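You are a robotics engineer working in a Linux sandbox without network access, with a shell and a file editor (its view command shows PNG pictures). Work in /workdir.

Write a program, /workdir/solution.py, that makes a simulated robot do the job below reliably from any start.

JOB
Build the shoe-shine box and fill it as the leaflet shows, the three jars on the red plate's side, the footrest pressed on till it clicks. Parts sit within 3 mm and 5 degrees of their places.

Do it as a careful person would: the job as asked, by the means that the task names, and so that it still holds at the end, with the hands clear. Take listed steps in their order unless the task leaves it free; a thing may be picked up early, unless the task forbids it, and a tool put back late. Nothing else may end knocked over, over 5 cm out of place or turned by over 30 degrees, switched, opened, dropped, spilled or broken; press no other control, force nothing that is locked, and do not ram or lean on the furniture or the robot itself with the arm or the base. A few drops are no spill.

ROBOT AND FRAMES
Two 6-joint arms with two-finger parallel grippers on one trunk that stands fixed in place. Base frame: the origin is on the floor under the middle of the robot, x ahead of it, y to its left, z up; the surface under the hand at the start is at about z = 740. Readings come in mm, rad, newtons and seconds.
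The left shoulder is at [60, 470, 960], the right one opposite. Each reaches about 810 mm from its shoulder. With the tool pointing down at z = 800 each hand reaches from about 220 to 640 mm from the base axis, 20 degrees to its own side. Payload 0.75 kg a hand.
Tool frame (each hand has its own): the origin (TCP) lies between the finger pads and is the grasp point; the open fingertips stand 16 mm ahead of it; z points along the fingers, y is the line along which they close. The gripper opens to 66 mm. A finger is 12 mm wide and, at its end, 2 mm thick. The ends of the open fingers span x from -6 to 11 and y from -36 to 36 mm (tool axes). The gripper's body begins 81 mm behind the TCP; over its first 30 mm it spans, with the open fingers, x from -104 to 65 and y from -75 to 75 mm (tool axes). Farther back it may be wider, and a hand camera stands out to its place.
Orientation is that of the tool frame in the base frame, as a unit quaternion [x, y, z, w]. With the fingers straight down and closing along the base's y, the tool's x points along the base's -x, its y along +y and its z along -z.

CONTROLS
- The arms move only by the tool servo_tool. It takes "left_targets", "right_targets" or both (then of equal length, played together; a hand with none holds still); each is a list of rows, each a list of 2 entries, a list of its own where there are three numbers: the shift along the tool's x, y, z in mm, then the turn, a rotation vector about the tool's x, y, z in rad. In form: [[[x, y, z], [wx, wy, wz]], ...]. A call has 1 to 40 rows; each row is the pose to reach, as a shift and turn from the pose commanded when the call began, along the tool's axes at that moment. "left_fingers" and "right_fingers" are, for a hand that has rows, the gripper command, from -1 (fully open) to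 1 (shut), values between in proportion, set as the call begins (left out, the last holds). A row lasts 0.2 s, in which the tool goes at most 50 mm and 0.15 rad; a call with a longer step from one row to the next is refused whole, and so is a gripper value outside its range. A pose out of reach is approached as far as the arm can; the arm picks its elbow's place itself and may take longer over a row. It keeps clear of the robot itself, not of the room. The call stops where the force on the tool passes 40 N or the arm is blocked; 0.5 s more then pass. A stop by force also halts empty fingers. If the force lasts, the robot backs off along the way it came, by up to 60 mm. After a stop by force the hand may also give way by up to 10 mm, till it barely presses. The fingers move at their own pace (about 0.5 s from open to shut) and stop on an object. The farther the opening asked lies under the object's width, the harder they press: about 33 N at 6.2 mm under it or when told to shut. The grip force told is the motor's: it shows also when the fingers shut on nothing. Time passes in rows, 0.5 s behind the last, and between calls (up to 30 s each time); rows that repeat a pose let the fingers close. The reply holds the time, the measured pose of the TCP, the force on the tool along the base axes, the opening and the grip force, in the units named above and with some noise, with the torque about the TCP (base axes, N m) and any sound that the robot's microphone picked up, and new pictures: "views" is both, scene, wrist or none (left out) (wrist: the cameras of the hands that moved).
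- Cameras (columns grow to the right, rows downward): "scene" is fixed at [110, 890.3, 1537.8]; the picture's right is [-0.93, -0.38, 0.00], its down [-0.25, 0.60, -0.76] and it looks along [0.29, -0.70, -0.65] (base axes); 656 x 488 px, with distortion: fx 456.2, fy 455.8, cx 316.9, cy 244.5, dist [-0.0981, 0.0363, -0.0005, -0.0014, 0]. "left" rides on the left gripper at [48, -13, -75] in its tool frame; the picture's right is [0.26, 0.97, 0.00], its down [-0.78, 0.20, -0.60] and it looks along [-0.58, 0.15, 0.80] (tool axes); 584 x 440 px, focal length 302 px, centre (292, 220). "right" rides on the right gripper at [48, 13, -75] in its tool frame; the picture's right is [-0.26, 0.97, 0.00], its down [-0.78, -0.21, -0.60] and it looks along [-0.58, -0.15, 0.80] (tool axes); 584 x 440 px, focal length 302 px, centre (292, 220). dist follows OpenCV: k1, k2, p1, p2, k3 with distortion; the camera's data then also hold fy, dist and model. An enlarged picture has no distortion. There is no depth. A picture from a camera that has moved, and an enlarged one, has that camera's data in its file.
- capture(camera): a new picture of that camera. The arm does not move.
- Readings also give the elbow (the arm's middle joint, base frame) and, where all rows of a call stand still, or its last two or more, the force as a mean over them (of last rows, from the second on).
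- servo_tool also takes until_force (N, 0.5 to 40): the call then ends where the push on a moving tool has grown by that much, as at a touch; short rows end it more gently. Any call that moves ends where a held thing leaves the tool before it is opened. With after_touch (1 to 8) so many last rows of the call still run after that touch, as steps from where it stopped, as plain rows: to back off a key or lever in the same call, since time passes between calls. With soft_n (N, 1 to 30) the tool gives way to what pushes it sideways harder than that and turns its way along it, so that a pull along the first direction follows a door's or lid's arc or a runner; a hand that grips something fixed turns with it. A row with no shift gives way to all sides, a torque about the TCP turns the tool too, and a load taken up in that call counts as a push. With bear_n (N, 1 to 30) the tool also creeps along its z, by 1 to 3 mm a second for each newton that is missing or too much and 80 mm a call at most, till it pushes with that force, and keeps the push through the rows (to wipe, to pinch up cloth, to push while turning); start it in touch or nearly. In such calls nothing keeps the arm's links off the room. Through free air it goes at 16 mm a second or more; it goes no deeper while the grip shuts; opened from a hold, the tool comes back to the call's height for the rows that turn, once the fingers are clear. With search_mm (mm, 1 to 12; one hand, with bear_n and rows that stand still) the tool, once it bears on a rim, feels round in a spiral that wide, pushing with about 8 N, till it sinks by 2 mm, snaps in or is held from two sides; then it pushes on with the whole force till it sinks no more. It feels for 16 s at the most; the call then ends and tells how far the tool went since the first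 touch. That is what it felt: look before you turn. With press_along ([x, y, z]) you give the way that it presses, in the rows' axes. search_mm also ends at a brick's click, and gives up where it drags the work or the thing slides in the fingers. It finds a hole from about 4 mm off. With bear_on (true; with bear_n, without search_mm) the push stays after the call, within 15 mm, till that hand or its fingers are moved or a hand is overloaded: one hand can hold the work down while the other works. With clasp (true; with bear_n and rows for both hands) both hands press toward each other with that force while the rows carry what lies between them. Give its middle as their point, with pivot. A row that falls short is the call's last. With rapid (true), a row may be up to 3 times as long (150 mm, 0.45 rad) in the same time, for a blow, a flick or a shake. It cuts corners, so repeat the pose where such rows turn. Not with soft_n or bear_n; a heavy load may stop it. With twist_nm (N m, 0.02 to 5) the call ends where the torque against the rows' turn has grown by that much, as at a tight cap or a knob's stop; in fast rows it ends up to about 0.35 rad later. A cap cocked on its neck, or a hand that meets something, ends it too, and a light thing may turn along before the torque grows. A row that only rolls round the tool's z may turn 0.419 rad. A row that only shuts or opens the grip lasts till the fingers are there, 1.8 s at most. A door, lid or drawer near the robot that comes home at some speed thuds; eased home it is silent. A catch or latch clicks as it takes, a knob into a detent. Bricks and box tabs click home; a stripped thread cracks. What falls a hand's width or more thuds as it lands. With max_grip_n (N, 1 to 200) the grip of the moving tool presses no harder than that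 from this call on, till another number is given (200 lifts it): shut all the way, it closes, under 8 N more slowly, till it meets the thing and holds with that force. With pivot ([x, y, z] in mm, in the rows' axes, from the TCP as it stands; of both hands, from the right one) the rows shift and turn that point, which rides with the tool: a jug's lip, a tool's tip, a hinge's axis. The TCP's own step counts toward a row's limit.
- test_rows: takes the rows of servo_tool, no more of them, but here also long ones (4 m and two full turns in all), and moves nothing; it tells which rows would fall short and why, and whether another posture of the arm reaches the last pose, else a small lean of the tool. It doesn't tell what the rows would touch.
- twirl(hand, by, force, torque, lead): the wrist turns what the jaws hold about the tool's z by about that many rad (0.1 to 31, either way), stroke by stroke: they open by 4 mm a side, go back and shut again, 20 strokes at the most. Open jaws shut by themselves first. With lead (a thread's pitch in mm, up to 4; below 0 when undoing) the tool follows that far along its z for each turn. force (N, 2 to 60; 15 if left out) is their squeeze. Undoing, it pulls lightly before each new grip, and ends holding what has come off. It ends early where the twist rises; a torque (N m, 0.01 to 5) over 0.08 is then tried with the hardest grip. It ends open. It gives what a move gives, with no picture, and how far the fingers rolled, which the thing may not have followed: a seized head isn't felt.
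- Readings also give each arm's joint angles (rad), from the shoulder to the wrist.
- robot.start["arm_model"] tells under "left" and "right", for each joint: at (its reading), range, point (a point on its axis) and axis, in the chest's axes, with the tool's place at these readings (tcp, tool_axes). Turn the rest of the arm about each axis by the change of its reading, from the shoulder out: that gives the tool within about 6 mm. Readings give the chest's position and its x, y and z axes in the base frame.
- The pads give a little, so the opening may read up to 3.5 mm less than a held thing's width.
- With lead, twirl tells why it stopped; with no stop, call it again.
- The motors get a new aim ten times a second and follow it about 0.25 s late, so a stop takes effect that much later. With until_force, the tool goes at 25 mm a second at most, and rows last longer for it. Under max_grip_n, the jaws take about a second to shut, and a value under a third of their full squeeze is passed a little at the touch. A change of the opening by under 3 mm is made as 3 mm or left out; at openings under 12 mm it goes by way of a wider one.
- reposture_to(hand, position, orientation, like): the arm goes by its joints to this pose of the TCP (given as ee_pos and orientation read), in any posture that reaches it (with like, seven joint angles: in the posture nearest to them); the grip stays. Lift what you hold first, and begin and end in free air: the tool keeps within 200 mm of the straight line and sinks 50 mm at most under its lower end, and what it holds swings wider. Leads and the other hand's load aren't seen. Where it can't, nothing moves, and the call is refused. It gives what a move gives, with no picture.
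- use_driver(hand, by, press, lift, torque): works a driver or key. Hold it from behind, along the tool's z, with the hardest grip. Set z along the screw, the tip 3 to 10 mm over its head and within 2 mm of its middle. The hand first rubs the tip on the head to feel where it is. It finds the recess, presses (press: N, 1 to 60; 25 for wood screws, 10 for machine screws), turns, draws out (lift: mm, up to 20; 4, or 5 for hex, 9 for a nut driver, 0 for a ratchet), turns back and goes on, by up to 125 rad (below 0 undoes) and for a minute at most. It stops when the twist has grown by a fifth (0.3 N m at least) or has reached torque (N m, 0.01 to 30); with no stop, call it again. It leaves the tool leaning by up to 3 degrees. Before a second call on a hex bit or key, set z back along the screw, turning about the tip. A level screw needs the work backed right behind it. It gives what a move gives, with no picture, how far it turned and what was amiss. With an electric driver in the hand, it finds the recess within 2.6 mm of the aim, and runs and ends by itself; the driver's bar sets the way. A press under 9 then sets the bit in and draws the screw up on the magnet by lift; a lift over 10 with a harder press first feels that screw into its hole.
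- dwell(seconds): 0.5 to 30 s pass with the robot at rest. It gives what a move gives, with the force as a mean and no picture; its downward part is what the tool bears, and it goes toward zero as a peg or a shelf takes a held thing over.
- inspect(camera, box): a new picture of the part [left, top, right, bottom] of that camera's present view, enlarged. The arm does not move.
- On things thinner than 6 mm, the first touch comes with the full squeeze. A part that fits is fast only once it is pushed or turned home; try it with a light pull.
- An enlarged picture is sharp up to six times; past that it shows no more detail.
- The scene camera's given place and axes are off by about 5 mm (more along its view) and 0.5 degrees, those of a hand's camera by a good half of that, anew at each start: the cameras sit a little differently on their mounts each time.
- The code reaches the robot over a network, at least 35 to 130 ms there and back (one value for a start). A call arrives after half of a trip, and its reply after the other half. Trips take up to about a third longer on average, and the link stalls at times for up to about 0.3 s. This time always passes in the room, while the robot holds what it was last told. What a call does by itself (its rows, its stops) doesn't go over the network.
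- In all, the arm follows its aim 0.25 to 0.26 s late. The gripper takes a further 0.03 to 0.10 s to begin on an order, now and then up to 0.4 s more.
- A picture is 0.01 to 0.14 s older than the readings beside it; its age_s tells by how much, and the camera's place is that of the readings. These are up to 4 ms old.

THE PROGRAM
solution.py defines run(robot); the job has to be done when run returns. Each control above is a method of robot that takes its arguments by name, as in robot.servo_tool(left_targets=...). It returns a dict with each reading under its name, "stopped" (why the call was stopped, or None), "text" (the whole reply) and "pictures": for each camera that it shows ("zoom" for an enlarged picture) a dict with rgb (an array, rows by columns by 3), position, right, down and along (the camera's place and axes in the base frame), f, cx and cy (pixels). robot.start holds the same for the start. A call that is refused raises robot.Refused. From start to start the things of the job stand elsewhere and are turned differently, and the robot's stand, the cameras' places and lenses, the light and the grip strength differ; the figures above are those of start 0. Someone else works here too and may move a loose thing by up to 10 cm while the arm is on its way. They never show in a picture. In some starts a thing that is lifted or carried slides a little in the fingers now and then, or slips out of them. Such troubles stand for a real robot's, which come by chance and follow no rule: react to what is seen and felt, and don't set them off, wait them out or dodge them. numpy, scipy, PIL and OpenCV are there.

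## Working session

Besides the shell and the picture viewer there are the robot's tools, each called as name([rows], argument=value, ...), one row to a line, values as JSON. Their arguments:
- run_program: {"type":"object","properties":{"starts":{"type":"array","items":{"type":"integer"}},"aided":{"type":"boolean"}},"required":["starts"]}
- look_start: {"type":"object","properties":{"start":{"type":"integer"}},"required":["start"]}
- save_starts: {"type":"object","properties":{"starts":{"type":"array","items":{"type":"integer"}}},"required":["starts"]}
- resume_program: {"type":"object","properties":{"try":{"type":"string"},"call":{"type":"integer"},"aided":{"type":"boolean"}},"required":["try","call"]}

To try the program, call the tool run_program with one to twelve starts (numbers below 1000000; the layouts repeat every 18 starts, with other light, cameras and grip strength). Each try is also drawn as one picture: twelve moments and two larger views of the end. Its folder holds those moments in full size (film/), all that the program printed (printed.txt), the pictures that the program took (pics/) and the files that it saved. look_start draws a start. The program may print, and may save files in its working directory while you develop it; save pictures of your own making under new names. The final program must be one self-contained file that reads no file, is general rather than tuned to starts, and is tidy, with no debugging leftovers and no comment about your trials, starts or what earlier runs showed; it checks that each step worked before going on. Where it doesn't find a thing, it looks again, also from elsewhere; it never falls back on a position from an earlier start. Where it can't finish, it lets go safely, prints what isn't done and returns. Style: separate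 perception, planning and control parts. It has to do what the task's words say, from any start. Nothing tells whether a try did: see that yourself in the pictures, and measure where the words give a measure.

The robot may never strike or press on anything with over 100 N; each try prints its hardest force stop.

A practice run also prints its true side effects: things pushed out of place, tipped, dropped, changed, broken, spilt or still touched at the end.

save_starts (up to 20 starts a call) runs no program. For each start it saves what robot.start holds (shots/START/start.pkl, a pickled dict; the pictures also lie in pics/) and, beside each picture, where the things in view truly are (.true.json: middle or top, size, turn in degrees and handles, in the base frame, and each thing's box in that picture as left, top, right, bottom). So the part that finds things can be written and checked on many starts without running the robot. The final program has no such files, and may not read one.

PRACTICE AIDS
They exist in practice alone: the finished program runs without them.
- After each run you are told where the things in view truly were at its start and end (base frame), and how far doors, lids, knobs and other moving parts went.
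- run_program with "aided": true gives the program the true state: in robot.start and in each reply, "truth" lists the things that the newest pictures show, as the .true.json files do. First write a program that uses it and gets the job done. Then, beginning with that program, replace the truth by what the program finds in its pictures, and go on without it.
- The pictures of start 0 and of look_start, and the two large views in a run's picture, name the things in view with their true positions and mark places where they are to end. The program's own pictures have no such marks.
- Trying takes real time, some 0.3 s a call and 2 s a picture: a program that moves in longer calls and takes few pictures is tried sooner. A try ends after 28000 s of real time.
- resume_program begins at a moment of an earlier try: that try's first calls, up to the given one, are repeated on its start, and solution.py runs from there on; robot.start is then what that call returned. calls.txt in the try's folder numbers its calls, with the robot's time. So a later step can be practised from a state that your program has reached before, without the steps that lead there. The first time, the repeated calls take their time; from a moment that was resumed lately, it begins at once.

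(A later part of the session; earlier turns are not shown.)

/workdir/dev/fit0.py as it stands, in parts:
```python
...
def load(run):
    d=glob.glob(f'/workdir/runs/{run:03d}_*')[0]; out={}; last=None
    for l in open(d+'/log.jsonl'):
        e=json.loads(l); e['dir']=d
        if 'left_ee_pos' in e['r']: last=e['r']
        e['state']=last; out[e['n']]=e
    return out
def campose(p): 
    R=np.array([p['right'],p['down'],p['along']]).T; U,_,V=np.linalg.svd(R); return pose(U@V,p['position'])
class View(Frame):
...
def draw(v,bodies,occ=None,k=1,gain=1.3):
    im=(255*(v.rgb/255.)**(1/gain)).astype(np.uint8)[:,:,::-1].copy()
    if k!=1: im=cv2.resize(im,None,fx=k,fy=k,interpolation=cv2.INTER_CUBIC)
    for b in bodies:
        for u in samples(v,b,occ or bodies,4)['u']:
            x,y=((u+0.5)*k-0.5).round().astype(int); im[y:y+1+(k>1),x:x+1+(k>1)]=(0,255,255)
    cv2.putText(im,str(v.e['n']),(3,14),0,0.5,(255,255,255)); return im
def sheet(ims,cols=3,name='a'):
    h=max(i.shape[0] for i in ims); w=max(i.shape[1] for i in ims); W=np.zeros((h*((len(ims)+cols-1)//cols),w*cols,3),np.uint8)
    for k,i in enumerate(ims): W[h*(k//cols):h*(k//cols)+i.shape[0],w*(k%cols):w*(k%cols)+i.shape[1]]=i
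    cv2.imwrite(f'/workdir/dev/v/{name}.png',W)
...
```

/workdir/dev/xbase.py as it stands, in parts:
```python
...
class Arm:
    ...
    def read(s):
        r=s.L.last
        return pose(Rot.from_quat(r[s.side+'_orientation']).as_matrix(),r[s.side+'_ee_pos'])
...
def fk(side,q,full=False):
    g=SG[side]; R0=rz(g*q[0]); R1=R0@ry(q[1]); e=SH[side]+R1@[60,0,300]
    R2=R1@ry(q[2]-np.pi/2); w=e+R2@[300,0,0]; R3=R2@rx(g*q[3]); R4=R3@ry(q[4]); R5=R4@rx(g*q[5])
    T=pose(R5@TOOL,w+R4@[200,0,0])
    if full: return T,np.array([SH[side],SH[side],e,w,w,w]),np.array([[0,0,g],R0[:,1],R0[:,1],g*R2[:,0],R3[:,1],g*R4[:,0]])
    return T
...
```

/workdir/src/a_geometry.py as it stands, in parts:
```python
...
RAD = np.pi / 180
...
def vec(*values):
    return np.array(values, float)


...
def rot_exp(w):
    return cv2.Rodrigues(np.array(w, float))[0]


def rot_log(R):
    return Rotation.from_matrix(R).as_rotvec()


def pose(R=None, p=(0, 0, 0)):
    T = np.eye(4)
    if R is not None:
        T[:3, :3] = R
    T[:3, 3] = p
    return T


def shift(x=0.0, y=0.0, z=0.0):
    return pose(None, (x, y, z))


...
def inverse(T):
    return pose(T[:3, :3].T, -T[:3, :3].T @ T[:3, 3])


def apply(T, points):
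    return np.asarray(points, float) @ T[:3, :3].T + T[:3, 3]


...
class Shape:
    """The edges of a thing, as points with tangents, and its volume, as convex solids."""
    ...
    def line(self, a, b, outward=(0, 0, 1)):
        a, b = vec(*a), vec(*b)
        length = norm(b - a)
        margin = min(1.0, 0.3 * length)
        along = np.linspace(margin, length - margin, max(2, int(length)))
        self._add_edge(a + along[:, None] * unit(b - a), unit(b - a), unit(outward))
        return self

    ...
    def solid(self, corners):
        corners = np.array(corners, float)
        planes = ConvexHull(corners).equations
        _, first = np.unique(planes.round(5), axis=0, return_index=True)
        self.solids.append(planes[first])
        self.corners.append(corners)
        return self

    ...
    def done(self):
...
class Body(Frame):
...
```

View /workdir/dev/v/a.png

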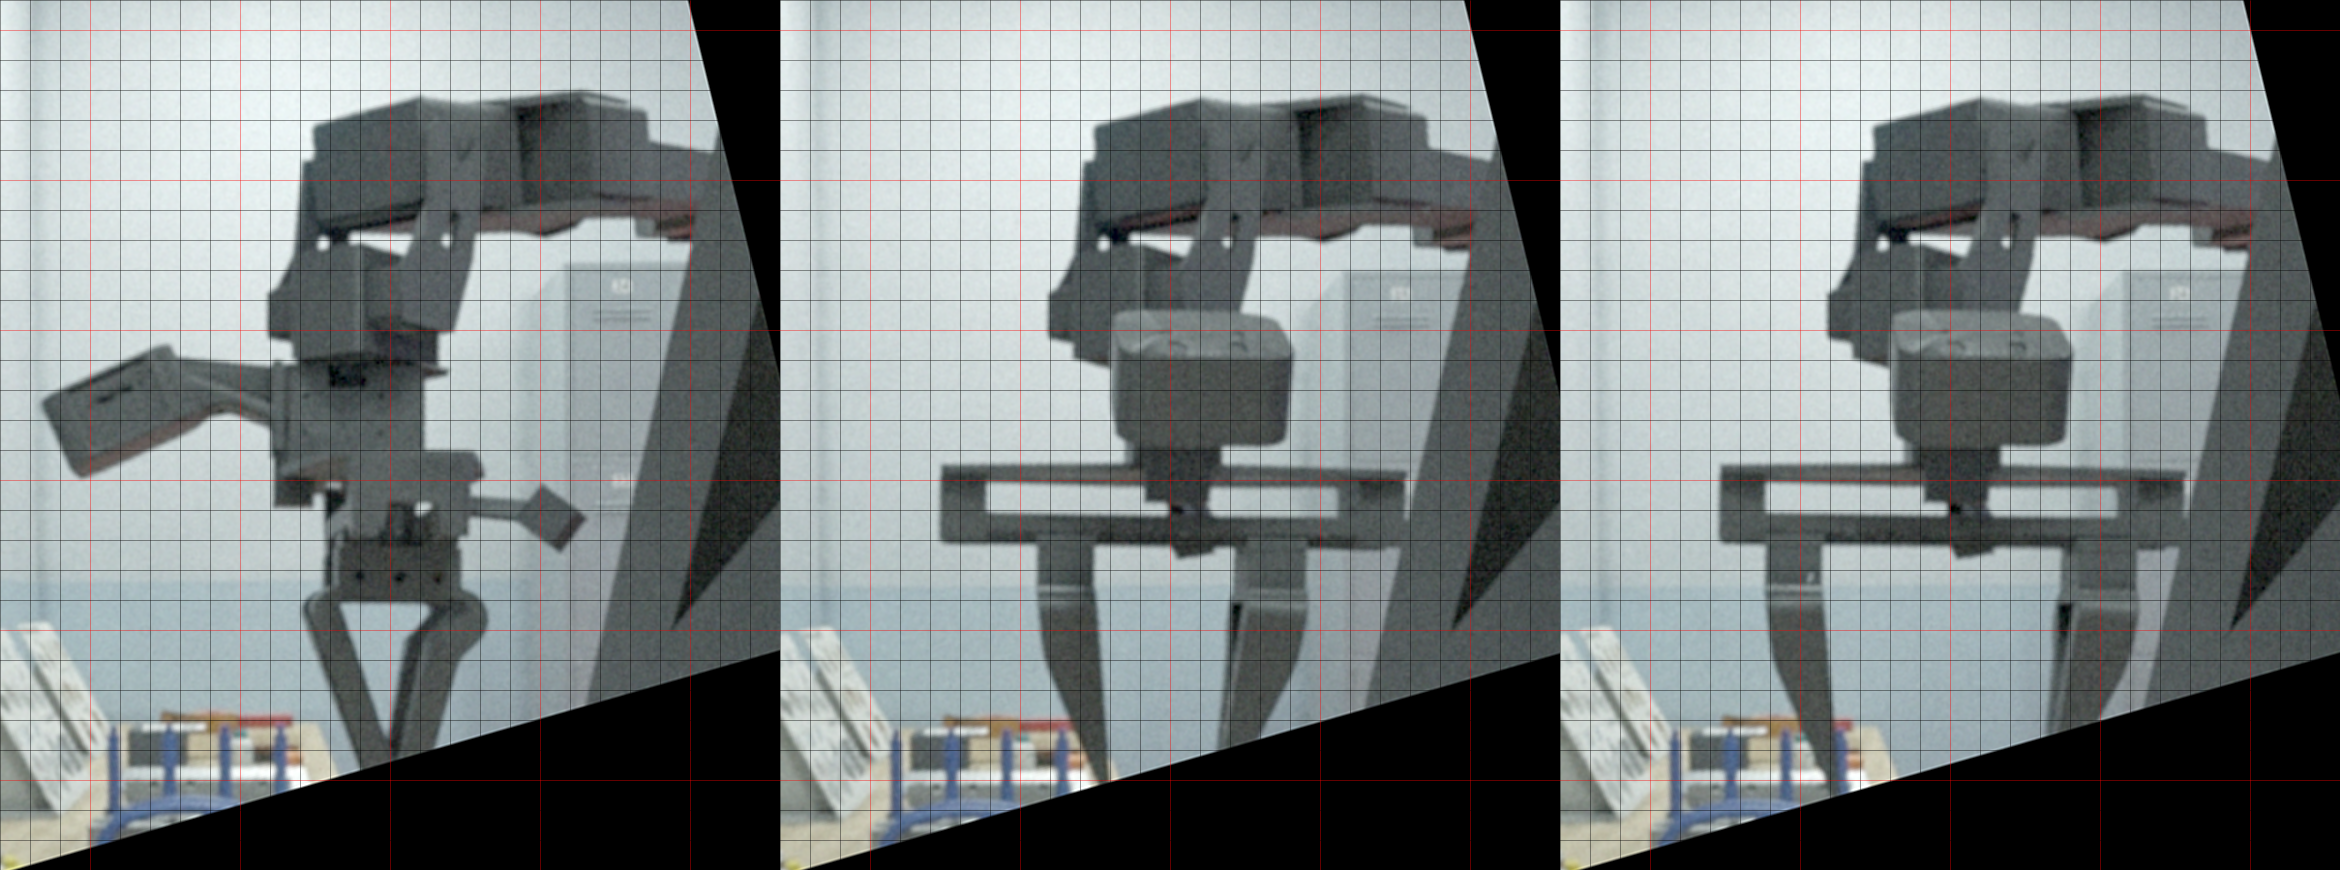

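View /workdir/runs/009_start17/film.png

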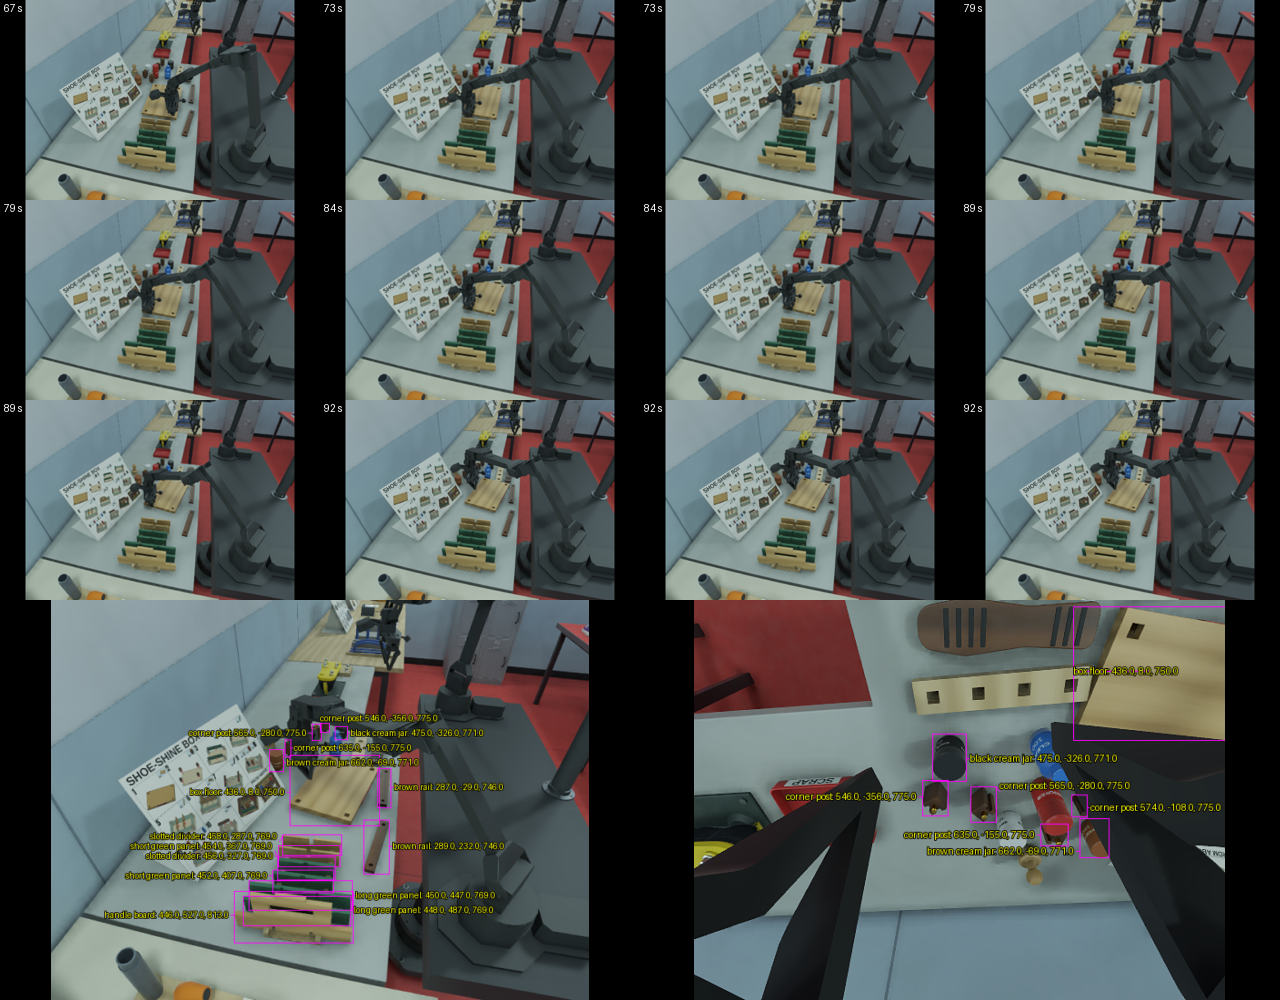

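```bash
cd /workdir && python - <<'E'
import cv2,numpy as np
ims=[]
for f in ['runs/010_start12/p0018_right.png','runs/010_start12/p0025_left.png']:
    im=cv2.imread(f)[90:330,100:500]; im=(255*(im/255.)**.55).astype(np.uint8); ims.append(cv2.resize(im,None,fx=3.5,fy=3.5,interpolation=cv2.INTER_CUBIC))
cv2.imwrite('dev/v/a.png',np.vstack(ims))
E
python - <<'E'
import pickle,numpy as np
for i in range(0,18,3):
    s=pickle.load(open(f'/workdir/shots/{i}/start.pkl','rb'))
    from scipy.spatial.transform import Rotation as R
    for h in ('left','right'):
        p=s['pictures'][h]; Rm=R.from_quat(s[h+'_orientation']).as_matrix()
        print(i,h,{k:v for k,v in p.items() if k not in('rgb','position','right','down','along')},(Rm.T@(np.array(p['position'])-s[h+'_ee_pos'])).round(1),(Rm.T@np.array([p['right'],p['down'],p['along']]).T).T.round(3).ravel())
print(s.keys())
E
```

```text
0 left {'f': 302.1, 'cx': 292.0, 'cy': 220.0, 'age_s': 0.026} [ 48.4 -12.8 -74.7] [ 0.257  0.966 -0.002 -0.776  0.205 -0.597 -0.576  0.155  0.802]
0 right {'f': 302.1, 'cx': 292.0, 'cy': 220.0, 'age_s': 0.03} [ 49.6  11.9 -73.4] [-0.256  0.967  0.    -0.776 -0.205 -0.597 -0.577 -0.153  0.802]
3 left {'f': 302.1, 'cx': 292.0, 'cy': 220.0, 'age_s': 0.043} [ 48.6 -12.8 -74.5] [ 0.255  0.967  0.001 -0.776  0.205 -0.596 -0.577  0.151  0.803]
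3 right {'f': 302.1, 'cx': 292.0, 'cy': 220.0, 'age_s': 0.024} [ 47.8  11.  -73.6] [-0.258  0.966 -0.    -0.776 -0.207 -0.596 -0.575 -0.153  0.803]
6 left {'f': 302.1, 'cx': 292.0, 'cy': 220.0, 'age_s': 0.045} [ 48.3 -13.  -74.6] [ 0.257  0.966  0.    -0.777  0.207 -0.595 -0.575  0.153  0.804]
6 right {'f': 302.1, 'cx': 292.0, 'cy': 220.0, 'age_s': 0.034} [ 47.8  11.2 -73.4] [-0.256  0.967  0.002 -0.776 -0.204 -0.597 -0.577 -0.154  0.802]
9 left {'f': 302.1, 'cx': 292.0, 'cy': 220.0, 'age_s': 0.044} [ 47.7 -12.6 -74.8] [ 0.256  0.967  0.    -0.774  0.205 -0.598 -0.579  0.153  0.801]
9 right {'f': 302.1, 'cx': 292.0, 'cy': 220.0, 'age_s': 0.046} [ 49.   14.  -73.8] [-0.255  0.967 -0.001 -0.775 -0.205 -0.598 -0.578 -0.152  0.802]
12 left {'f': 302.1, 'cx': 292.0, 'cy': 220.0, 'age_s': 0.053} [ 48.3 -12.9 -74.8] [ 0.257  0.966  0.001 -0.775  0.207 -0.597 -0.577  0.153  0.802]
12 right {'f': 302.1, 'cx': 292.0, 'cy': 220.0, 'age_s': 0.037} [ 46.9  12.3 -73.9] [-0.257  0.966  0.    -0.775 -0.206 -0.598 -0.578 -0.154  0.802]
15 left {'f': 302.1, 'cx': 292.0, 'cy': 220.0, 'age_s': 0.03} [ 48.1 -13.2 -74.5] [ 0.256  0.967  0.001 -0.776  0.206 -0.596 -0.576  0.152  0.803]
15 right {'f': 302.1, 'cx': 292.0, 'cy': 220.0, 'age_s': 0.033} [ 46.6  13.4 -73.8] [-0.257  0.966  0.    -0.777 -0.207 -0.595 -0.575 -0.154  0.804]
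dict_keys(['stopped', 'text', 't', 'left_ee_pos', 'left_orientation', 'left_ft_force', 'left_wrist_torque', 'left_finger_gap', 'left_grasp_force', 'left_joint angles', 'left_elbow', 'right_ee_pos', 'right_orientation', 'right_ft_force', 'right_wrist_torque', 'right_finger_gap', 'right_grasp_force', 'right_joint angles', 'right_elbow', 'chest position', 'chest axes', 'pictures', 'arm_model'])
```

View /workdir/dev/v/a.png

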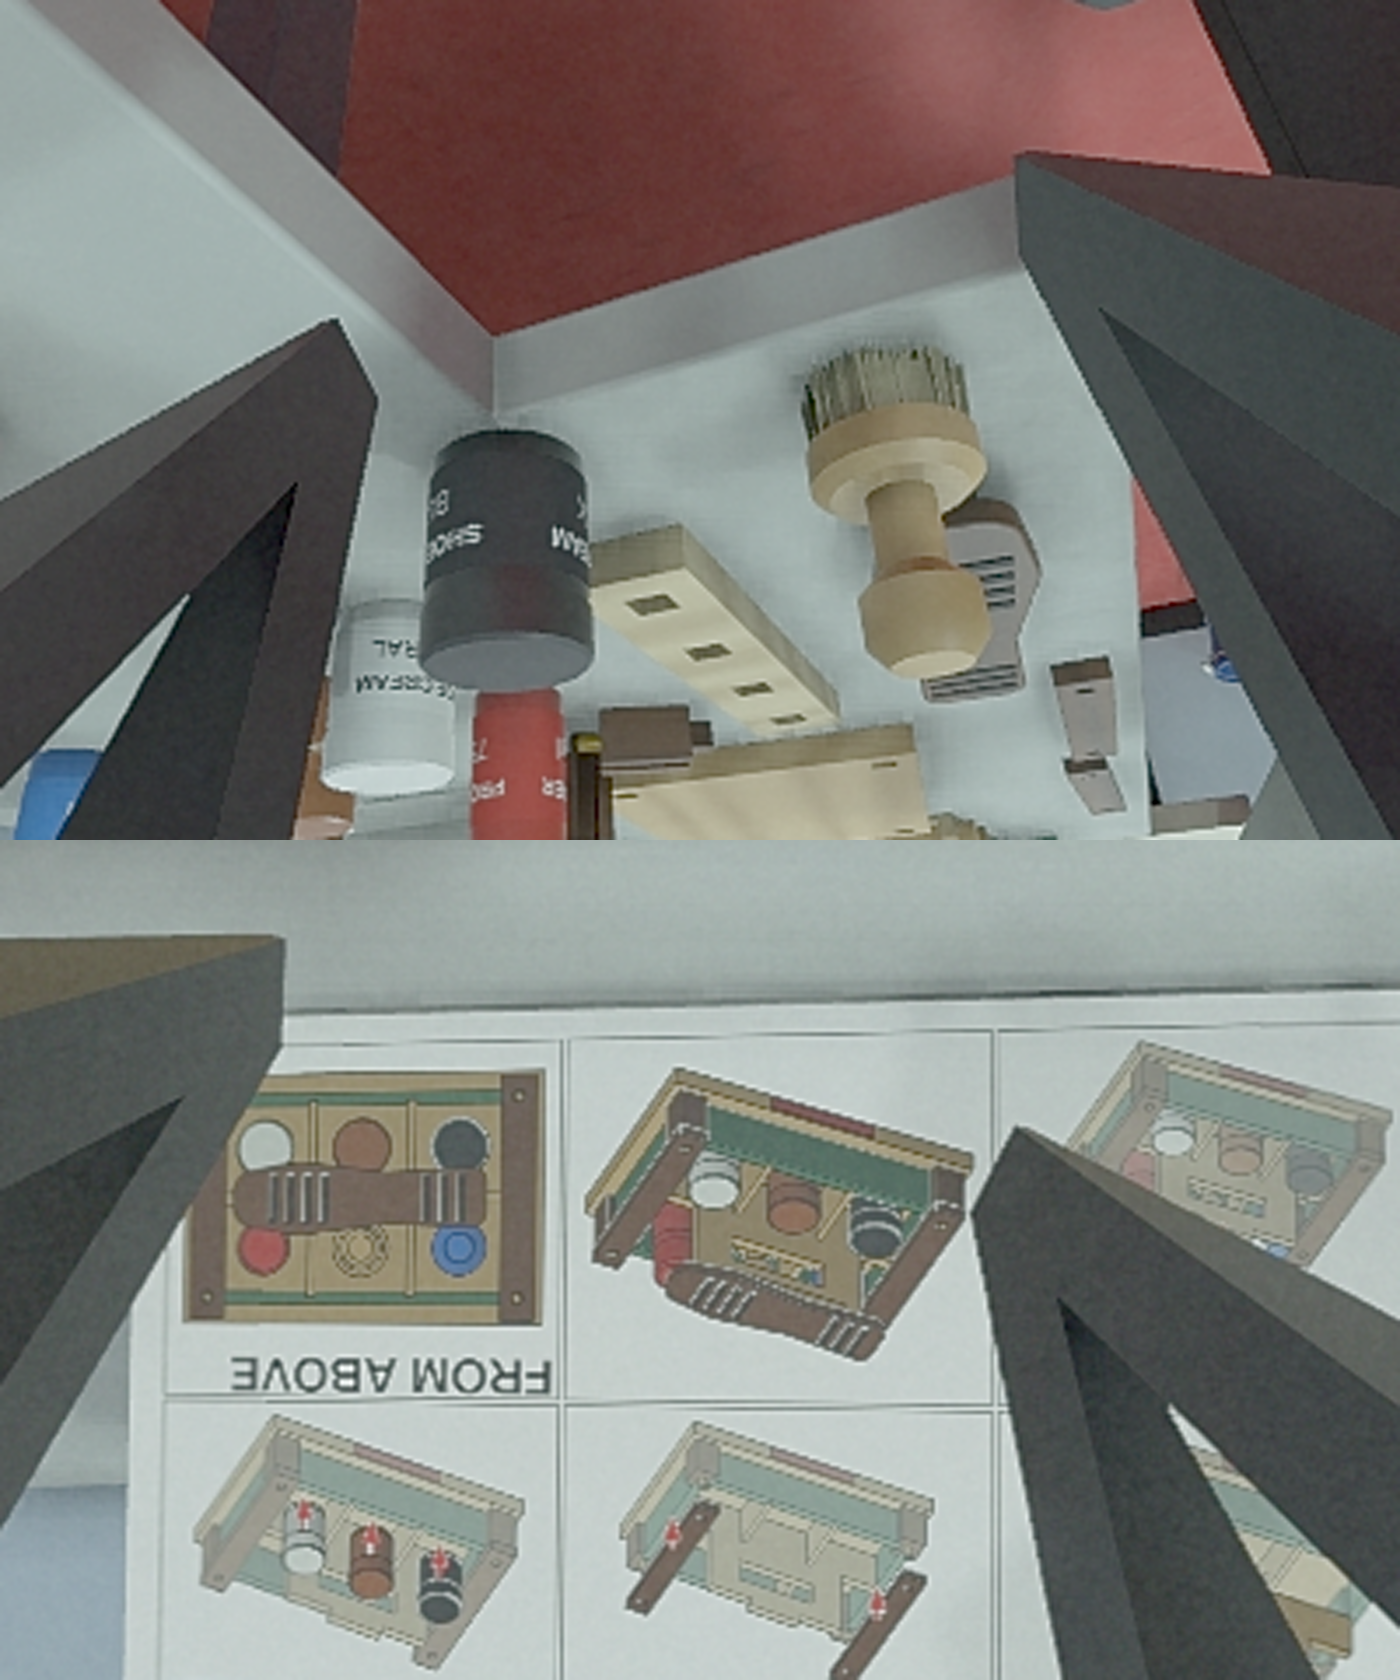

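```bash
cd /workdir && cat > dev/g9.py <<'E'
exec(open('/workdir/dev/fit0.py').read())
L=load(10)
a=View(L[25]); 
U=np.array([(519,1096),(517,1297),(207,1297),(545,1067),(542,1325),(183,1324)],float); U[:,1]-=840; U=(U+.5)/3.5-.5+(100,90)
P=np.array([(-125,-78),(-125,78),(125,78),(-145,-98),(-145,98),(145,98)],float)
H,_=cv2.findHomography(P,U)
k=5; X,Y=np.meshgrid(np.arange(-160,160,1/k),np.arange(110,-110,-1/k)); u=cv2.perspectiveTransform(np.dstack([X,Y]),H)
ims=[]
for n in (25,26):
    v=View(L[n]); w=((u+.5-a.c)/a.f); R=v.T[:3,:3].T@a.T[:3,:3]; q=np.dstack([w,w[...,0]*0+1])@R.T; w=(q[...,:2]/q[...,2:]*v.f+v.c-.5).astype(np.float32)
    im=cv2.remap((255*(v.rgb[:,:,::-1]/255.)**.7).astype(np.uint8),w[...,0],w[...,1],cv2.INTER_CUBIC)
    for x,y,r in [(x,y,23.5) for x in(-80,0,80) for y in(-39,39)]+[(x,y,5) for x in(-125,125) for y in(-78,78)]: cv2.circle(im,(int((x+160)*k),int((110-y)*k)),int(r*k),(0,255,255),1)
    for x in (-145,-139,-111,-102,-84,-70,-56,-43,-37,26,37,43,68,102,111,145): cv2.line(im,((x+160)*k,500),((x+160)*k,600),(0,255,255))
    ims.append(im)
sheet(ims,1,'a')
for run in (7,10):
  L=load(run)
  for n,e in list(L.items())[::4]:
    for cam,p in e['r']['pics'].items():
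        h=e['kw'].get('camera',cam)
        if h in('left','right') and n<50:
            s=e['state']; Tt=pose(Rotation.from_quat(s[h+'_orientation']).as_matrix(),s[h+'_ee_pos']); M=inverse(Tt)@campose(p); print(run,n,h,M[:3,3].round(1),rot_log(M[:3,:3])/RAD)
E
python dev/g9.py
```

```text
7 0 right [ 47.3  11.4 -73.9] [-25.81  -33.317 100.908]
7 0 left [ 48.6 -12.8 -74.6] [-31.356 -24.038  72.444]
7 16 left [ 48.5 -13.1 -74.9] [-31.292 -23.86   72.45 ]
7 20 left [ 48.3 -12.8 -74.7] [-31.115 -23.937  72.399]
7 28 left [ 48.4 -12.2 -74.7] [-31.193 -24.149  72.326]
7 32 left [ 48.6 -12.9 -74.9] [-31.249 -24.089  72.379]
7 36 left [ 48.3 -13.2 -74.7] [-31.171 -23.857  72.472]
7 40 left [ 48.3 -13.4 -74.7] [-31.206 -23.812  72.504]
7 44 right [ 48.   11.6 -73.7] [-25.816 -33.396 100.871]
10 0 right [ 46.9  12.3 -73.9] [-25.701 -33.471 100.825]
10 0 left [ 48.3 -12.9 -74.8] [-31.158 -24.03   72.37 ]
10 28 left [ 47.9 -13.2 -74.8] [-31.174 -24.037  72.429]
```

View /workdir/dev/v/a.png

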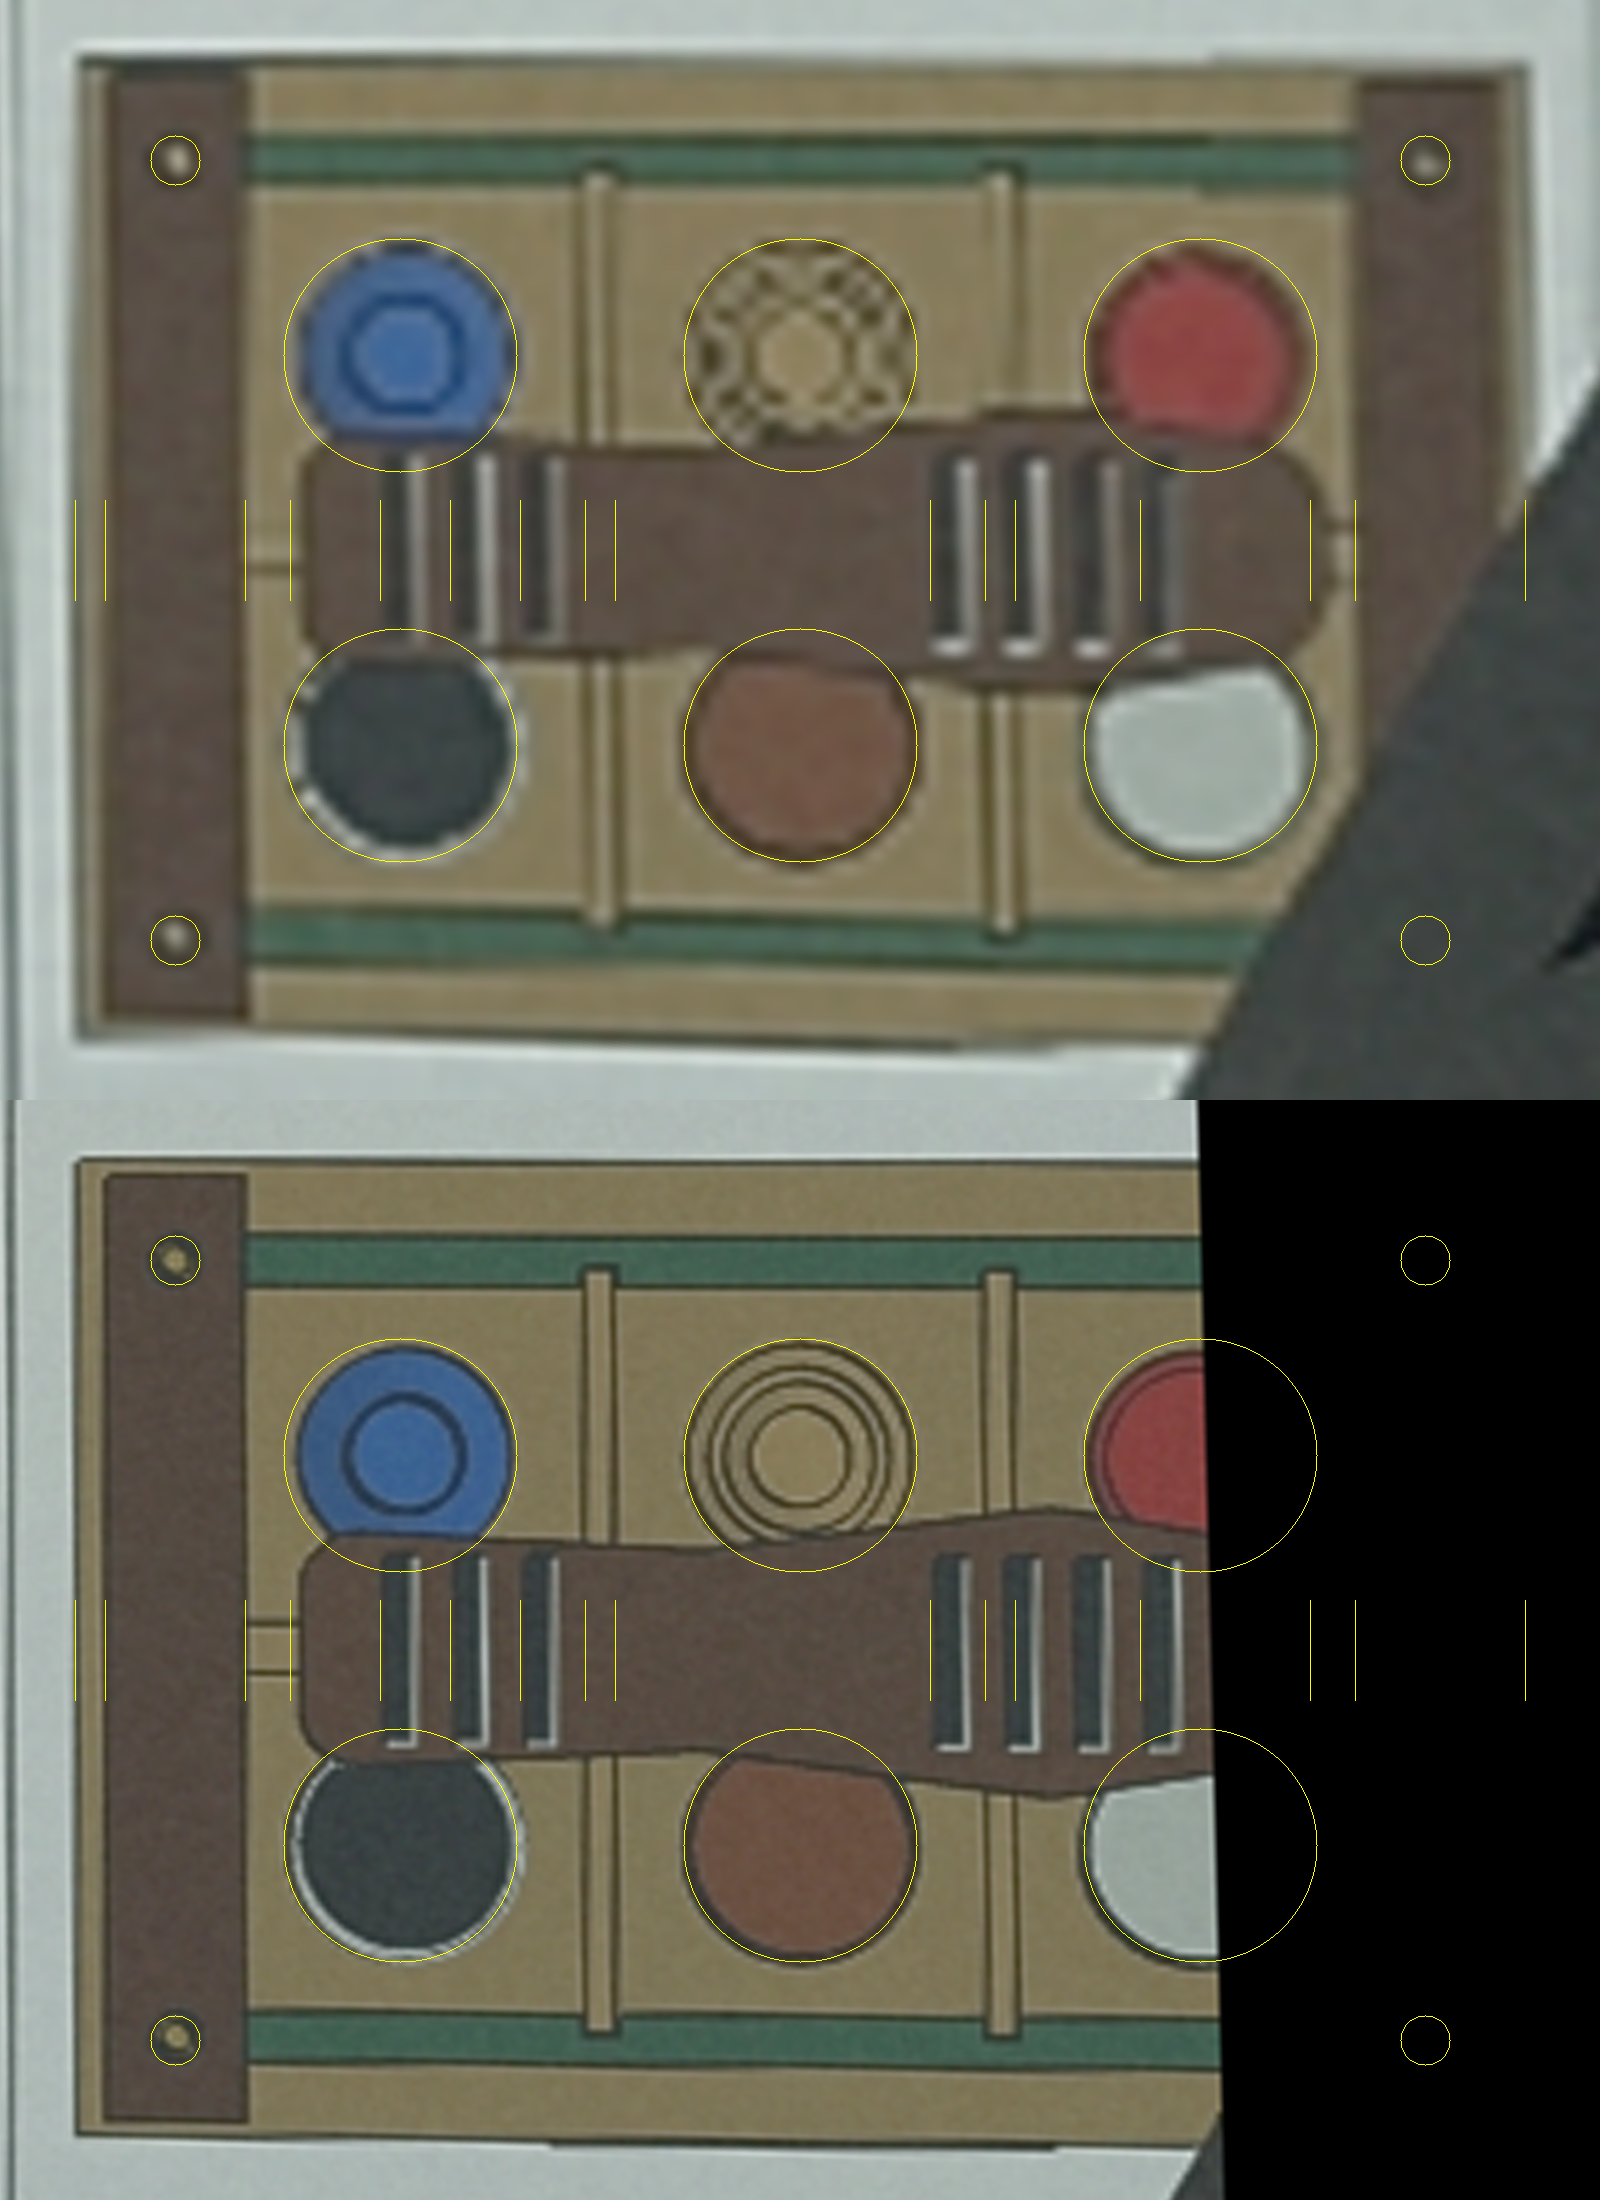

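```bash
cd /workdir
cat > /tmp/t.py <<'E'
exec(open('/workdir/dev/xbase.py').read())
exec(open('/workdir/dev/fit0.py').read())
for run in (6,7):
  L=load(run)
  for n,e in list(L.items()):
    for cam,p in e['r']['pics'].items():
        h=e['kw'].get('camera',cam)
        if h in('left','right') and cam!='zoom' and (n%3==0 or run==7):
            s=e['state']; Tt=pose(Rotation.from_quat(s[h+'_orientation']).as_matrix(),s[h+'_ee_pos']); C=campose(p); M=inverse(Tt)@C
            q=np.delete(s[h+'_joint angles'],2); F=fk(h,q); M2=inverse(F)@C
            print(run,n,h,M[:3,3].round(1),M2[:3,3].round(1),'ee-fk base',(Tt[:3,3]-F[:3,3]).round(1),'cam-nom base',(C[:3,3]-apply(Tt,[48.3,-13 if h=='left' else 13,-74.8])).round(1),q.round(2))
E
python /tmp/t.py
```

```text
6 0 right [ 47.3  11.4 -73.9] [ 47.9  11.4 -74.2] ee-fk base [-0.4 -0.1  0.4] cam-nom base [ 1.  -1.6 -0.9] [0.43 0.11 1.65 0.   1.39 0.43]
6 0 left [ 48.6 -12.8 -74.6] [ 49.2 -12.6 -74.8] ee-fk base [-0.6  0.1  0.2] cam-nom base [-0.3  0.2 -0.2] [1.06 0.33 1.09 0.   1.73 1.06]
6 6 left [ 48.3 -13.  -74.9] [ 48.4 -13.3 -74.8] ee-fk base [-0.4  0.1 -0.1] cam-nom base [-0.  -0.   0.1] [ 0.83  0.78  0.59 -0.05  2.08 -0.18]
6 12 left [ 48.3 -13.  -74.6] [ 48.4 -12.9 -74.9] ee-fk base [0.1 0.2 0.4] cam-nom base [ 0.   0.  -0.2] [ 1.   -0.13  2.1  -0.05  1.01  0.28]
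6 18 left [ 48.  -12.9 -74.8] [ 48.2 -13.4 -74.7] ee-fk base [-0.6  0.  -0.1] cam-nom base [ 0.2 -0.3  0.1] [ 0.32 -0.09  2.29  0.48  0.82 -1.37]
6 24 left [ 48.  -13.1 -74.6] [ 48.7 -13.  -74.8] ee-fk base [-0.3  0.7  0.3] cam-nom base [ 0.  -0.3 -0.3] [ 0.78  0.26  1.3  -0.05  1.71 -0.43]
6 30 left [ 48.3 -12.8 -74.6] [ 48.6 -12.7 -75. ] ee-fk base [0.1 0.2 0.5] cam-nom base [ 0.1  0.2 -0.2] [ 0.87  0.28  1.62 -0.    1.2   0.31]
6 36 left [ 48.4 -12.9 -74.5] [ 48.3 -13.  -75.2] ee-fk base [-0.1 -0.1  0.7] cam-nom base [ 0.   0.1 -0.3] [ 0.76  0.3   1.74  0.    1.1  -0.03]
6 39 left [ 48.5 -13.3 -74.8] [ 48.9 -13.6 -75.1] ee-fk base [-0.4 -0.1  0.4] cam-nom base [-0.3 -0.1 -0. ] [ 0.76  0.3   1.73  0.    1.1  -0.03]
6 42 left [ 48.3 -12.4 -74.8] [ 48.8 -13.2 -75.2] ee-fk base [-0.8 -0.3  0.6] cam-nom base [ 0.4  0.4 -0. ] [ 0.75  0.31  1.72  0.    1.1  -0.03]
6 45 left [ 48.4 -13.  -74.6] [ 48.5 -12.9 -75.2] ee-fk base [0.  0.  0.8] cam-nom base [-0.1  0.  -0.2] [ 0.74  0.32  1.71  0.    1.1  -0.04]
6 48 left [ 48.3 -13.1 -75. ] [ 48.6 -13.1 -75.2] ee-fk base [-0.2  0.   0.4] cam-nom base [-0.1 -0.1  0.2] [ 0.75  0.32  1.71  0.    1.1  -0.04]
6 51 left [ 48.4 -13.1 -74.6] [ 48.7 -13.6 -74.9] ee-fk base [-0.6 -0.1  0.2] cam-nom base [-0.1 -0.  -0.2] [ 0.75  0.32  1.72  0.    1.1  -0.03]
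6 54 left [ 48.2 -13.1 -74.5] [ 48.5 -13.4 -75.1] ee-fk base [-0.3 -0.1  0.7] cam-nom base [-0.  -0.1 -0.3] [ 0.76  0.32  1.74  0.    1.09 -0.03]
6 57 left [ 48.  -13.2 -74.8] [ 48.5 -13.2 -74.9] ee-fk base [-0.2  0.1  0.2] cam-nom base [ 0.1 -0.3  0. ] [ 0.76  0.32  1.75  0.    1.09 -0.02]
6 60 left [ 48.2 -12.9 -74.7] [ 48.8 -13.1 -74.8] ee-fk base [-0.5  0.3  0.1] cam-nom base [ 0.1 -0.  -0.1] [ 0.77  0.31  1.76  0.    1.08 -0.01]
6 63 left [ 48.2 -13.1 -74.8] [ 48.8 -12.9 -74.5] ee-fk base [-0.3  0.5 -0.3] cam-nom base [-0.  -0.1  0. ] [ 0.78  0.3   1.78  0.    1.08 -0.01]
6 69 left [ 48.4 -12.9 -74.7] [ 48.6 -13.3 -75. ] ee-fk base [-0.4 -0.2  0.3] cam-nom base [ 0.1  0.1 -0.1] [ 0.76  0.3   1.76  0.    1.08 -0.03]
6 75 left [ 48.4 -12.8 -74.9] [ 48.8 -13.4 -75.1] ee-fk base [-0.6 -0.2  0.3] cam-nom base [0.1 0.2 0.1] [ 0.75  0.3   1.77  0.    1.08 -0.04]
6 81 left [ 48.3 -13.1 -74.9] [ 48.6 -12.8 -75. ] ee-fk base [0.1 0.4 0.2] cam-nom base [-0.  -0.1  0.1] [ 0.74  0.3   1.78  0.    1.08 -0.04]
6 87 left [ 48.3 -13.1 -74.8] [ 48.8 -12.9 -75.2] ee-fk base [-0.1  0.7  0.4] cam-nom base [-0.1 -0.1  0. ] [ 0.76  0.3   1.76  0.    1.08 -0.03]
6 93 left [ 48.6 -12.7 -74.9] [ 48.9 -13.1 -74.6] ee-fk base [-0.5 -0.1 -0.2] cam-nom base [-0.   0.4  0.1] [ 0.77  0.3   1.74  0.    1.09 -0.02]
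6 99 left [ 48.4 -12.9 -74.7] [ 48.8 -13.1 -75. ] ee-fk base [-0.4  0.3  0.3] cam-nom base [ 0.   0.1 -0.1] [ 0.78  0.31  1.72  0.    1.1  -0.  ]
6 132 left [ 48.1 -12.9 -75. ] [ 48.7 -13.2 -75.5] ee-fk base [-0.6  0.1  0.6] cam-nom base [ 0.3 -0.1  0.2] [ 0.76  0.31  1.75  0.    1.08 -0.02]
6 135 right [ 49.4  12.  -73.7] [ 49.4  12.7 -74.3] ee-fk base [-0.6  0.1  0.6] cam-nom base [ 0.9 -1.1 -1.1] [ 0.85  0.55  1.09  0.04  1.44 -0.62]
6 141 right [ 48.7  11.4 -73.8] [ 48.8  10.8 -74. ] ee-fk base [ 0.4 -0.6  0.1] cam-nom base [ 0.8 -1.5 -0.9] [1.13 0.79 0.42 0.02 2.03 0.35]
6 147 right [ 48.3  11.4 -73.5] [ 48.3  11.2 -73.7] ee-fk base [ 0.1 -0.1  0.3] cam-nom base [ 0.5 -1.5 -1.3] [ 1.35  0.71  0.89 -0.22  1.46  1.19]
6 153 right [ 49.7  12.1 -74.5] [ 49.9  12.8 -74.6] ee-fk base [-0.6 -0.2  0.2] cam-nom base [ 0.9 -1.1 -0.8] [ 0.48  0.38  1.62  0.39  1.04 -1.33]
6 159 right [ 48.9  11.5 -73.8] [ 48.8  11.4 -73.9] ee-fk base [ 0.1 -0.   0.2] cam-nom base [ 0.7 -1.4 -1.1] [ 1.36  0.46  1.54 -0.34  0.92  0.94]
6 165 right [ 48.1  11.6 -73.7] [ 48.1  11.3 -74.8] ee-fk base [-0.1 -0.1  1.1] cam-nom base [ 0.7 -1.3 -1. ] [ 1.35  0.81  0.69 -0.2   1.56  1.14]
7 0 right [ 47.3  11.4 -73.9] [ 47.9  11.4 -74.2] ee-fk base [-0.4 -0.1  0.4] cam-nom base [ 1.  -1.6 -0.9] [0.43 0.11 1.65 0.   1.39 0.43]
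7 0 left [ 48.6 -12.8 -74.6] [ 49.2 -12.6 -74.8] ee-fk base [-0.6  0.1  0.2] cam-nom base [-0.3  0.2 -0.2] [1.06 0.33 1.09 0.   1.73 1.06]
7 13 left [ 48.1 -13.1 -74.7] [ 48.3 -13.6 -75.3] ee-fk base [-0.5 -0.1  0.7] cam-nom base [-0.1 -0.2 -0.1] [ 0.25  0.13  1.86 -0.15  1.21 -1.09]
7 16 left [ 48.5 -13.1 -74.9] [ 48.8 -12.6 -74.8] ee-fk base [-0.1  0.6  0.1] cam-nom base [-0.1 -0.   0.2] [0.38 0.41 1.47 0.02 1.69 0.02]
7 19 left [ 48.3 -12.8 -74.7] [ 48.5 -13.5 -74.9] ee-fk base [-0.5  0.   0.3] cam-nom base [ 0.2  0.1 -0.1] [-0.03  0.    1.83 -0.25  1.37 -1.38]
7 22 left [ 48.5 -12.8 -74.7] [ 49.  -12.3 -74.9] ee-fk base [-0.5 -0.1  0.3] cam-nom base [-0.3  0.1 -0.1] [0.34 0.14 1.73 0.16 1.35 1.  ]
7 25 left [ 48.3 -12.6 -74.8] [ 48.5 -12.2 -75.3] ee-fk base [-0.5 -0.   0.5] cam-nom base [-0.4  0.1 -0. ] [0.6  0.43 1.46 0.01 1.24 1.82]
7 28 left [ 48.4 -12.2 -74.7] [ 47.7 -12.2 -74.6] ee-fk base [0.  0.7 0.1] cam-nom base [-0.8  0.  -0.1] [ 0.37  0.23  1.54 -0.15  1.43  1.79]
7 31 left [ 48.6 -12.9 -74.9] [ 48.7 -12.3 -75.3] ee-fk base [-0.5  0.3  0.4] cam-nom base [-0.2 -0.1  0.1] [ 0.22 -0.06  1.79  0.01  1.42  1.09]
7 36 left [ 48.3 -13.2 -74.7] [ 47.6 -13.5 -74.8] ee-fk base [-0.3 -0.6  0.3] cam-nom base [-0.2 -0.1 -0.1] [-0.71  0.37  1.42  0.21  1.54 -2.3 ]
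7 39 left [ 48.3 -13.3 -74.8] [ 48.3 -13.9 -74.8] ee-fk base [-0.5 -0.3  0.1] cam-nom base [-0.3 -0.1  0. ] [-0.57  0.07  1.81  0.11  1.32 -1.83]
7 43 right [ 48.   11.6 -73.7] [ 48.3  11.2 -74. ] ee-fk base [-0.4 -0.3  0.1] cam-nom base [ 0.6 -1.4 -0.9] [ 1.    0.08  1.88 -0.26  1.04  1.13]
7 46 right [ 48.6  11.  -73.6] [ 48.8  10.9 -74.1] ee-fk base [-0.1 -0.4  0.5] cam-nom base [ 0.7 -1.9 -1.2] [ 0.49  0.24  1.51 -0.    1.38 -0.03]
7 49 right [ 49.5  11.7 -73.8] [ 49.7  12.1 -74.6] ee-fk base [-0.2 -0.2  0.8] cam-nom base [ 0.9 -1.4 -1.2] [ 0.14  0.24  1.61  0.17  1.2  -1.13]
7 52 right [ 47.7  11.3 -73.5] [ 47.9  11.3 -73.9] ee-fk base [ 0.  -0.1  0.5] cam-nom base [ 0.6 -1.6 -1.4] [0.67 0.16 1.81 0.13 1.58 0.3 ]
7 55 right [ 49.5  12.2 -73.8] [ 49.6  12.1 -74. ] ee-fk base [ 0.2 -0.   0.3] cam-nom base [ 0.6 -1.3 -1. ] [ 0.27 -0.38  2.37  0.    1.16 -1.13]
7 58 right [ 47.1  11.9 -73.7] [ 47.1  11.5 -74. ] ee-fk base [-0.3 -0.4  0.4] cam-nom base [ 1.  -1.5 -0.9] [ 1.28 -0.04  2.15 -0.22  1.05  1.74]
7 64 left [ 48.7 -12.9 -74.7] [ 48.8 -12.3 -75.1] ee-fk base [-0.1  0.7  0.4] cam-nom base [-0.4  0.1 -0.1] [0.62 0.47 1.94 0.01 0.72 0.61]
7 66 left [ 48.3 -12.7 -74.6] [ 48.9 -12.8 -74.9] ee-fk base [-0.5 -0.1  0.3] cam-nom base [-0.   0.3 -0.2] [0.72 0.56 1.78 0.01 0.8  0.72]
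```

```bash
cd /workdir && cat > dev/g10.py <<'E'
exec(open('/workdir/dev/fit0.py').read())
M={'left':pose(rot_exp(vec(-31.2,-24.0,72.42)*RAD),(48.3,-13,-74.8))}
print(M['left'].round(4))
S=np.diag([1,-1,1.]); M['right']=pose(S@M['left'][:3,:3]@np.diag([-1,1,1.]),(48.3,13,-74.8)); print(rot_log(M['right'][:3,:3])/RAD)
D=dict(a0=-4,a1=8,b0=-16,b1=17,i0=0,i1=3,t0=2,o1=13,zt=16,w=2,wz=5,w0=-8,w1=10)
def finger(d,s):
    sh=Shape(); A=[(d['a0'],d['i0'],d['zt']),(d['a1'],d['i0'],d['zt']),(d['a1'],d['t0'],d['zt']),(d['a0'],d['t0'],d['zt'])]
    B=[(d['b0'],d['i1'],-25),(d['b1'],d['i1'],-25),(d['b1'],d['o1'],-25),(d['b0'],d['o1'],-25)]
    A=np.array(A)*[1,s,1]; B=np.array(B)*[1,s,1]; c=A.mean(0)
    for k in range(4):
        sh.line(A[k],B[k],A[k]-c); sh.line(A[k],A[(k+1)%4],(0,0,1))
    return sh.solid(np.r_[A,B]).done()
Fs=[Body(finger(D,s),shift(0,33*s,0)) for s in (-1,1)]
def build(d):
    for b,s in zip(Fs,(-1,1)): b.shape=finger({**D,**d},s)
Vs=[]
for i in range(18):
    s=pickle.load(open(f'/workdir/shots/{i}/start.pkl','rb'))
    for h in M:
        e=dict(n=i,r=dict(pics=s['pictures'])); v=View(e,h,f'/workdir/shots/{i}/pics/000_{h}.png'); v.T=M[h].copy(); v.h=h; Vs.append(v)
# mean pictures first
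ms=[]
for h in M:
    v=[w for w in Vs if w.h==h]; m=np.mean([w.rgb for w in v],0); import copy; c=copy.copy(v[0]); c.rgb=m.astype(np.uint8); ms.append(c)
sheet([draw(v,Fs,k=1.5) for v in ms+Vs[:4]],2,'a')
E
python dev/g10.py
```

```text
[[  0.256  -0.775  -0.577  48.3  ]
 [  0.967   0.205   0.153 -13.   ]
 [ -0.     -0.597   0.802 -74.8  ]
 [  0.      0.      0.      1.   ]]
[-25.705 -33.416 100.795]
```

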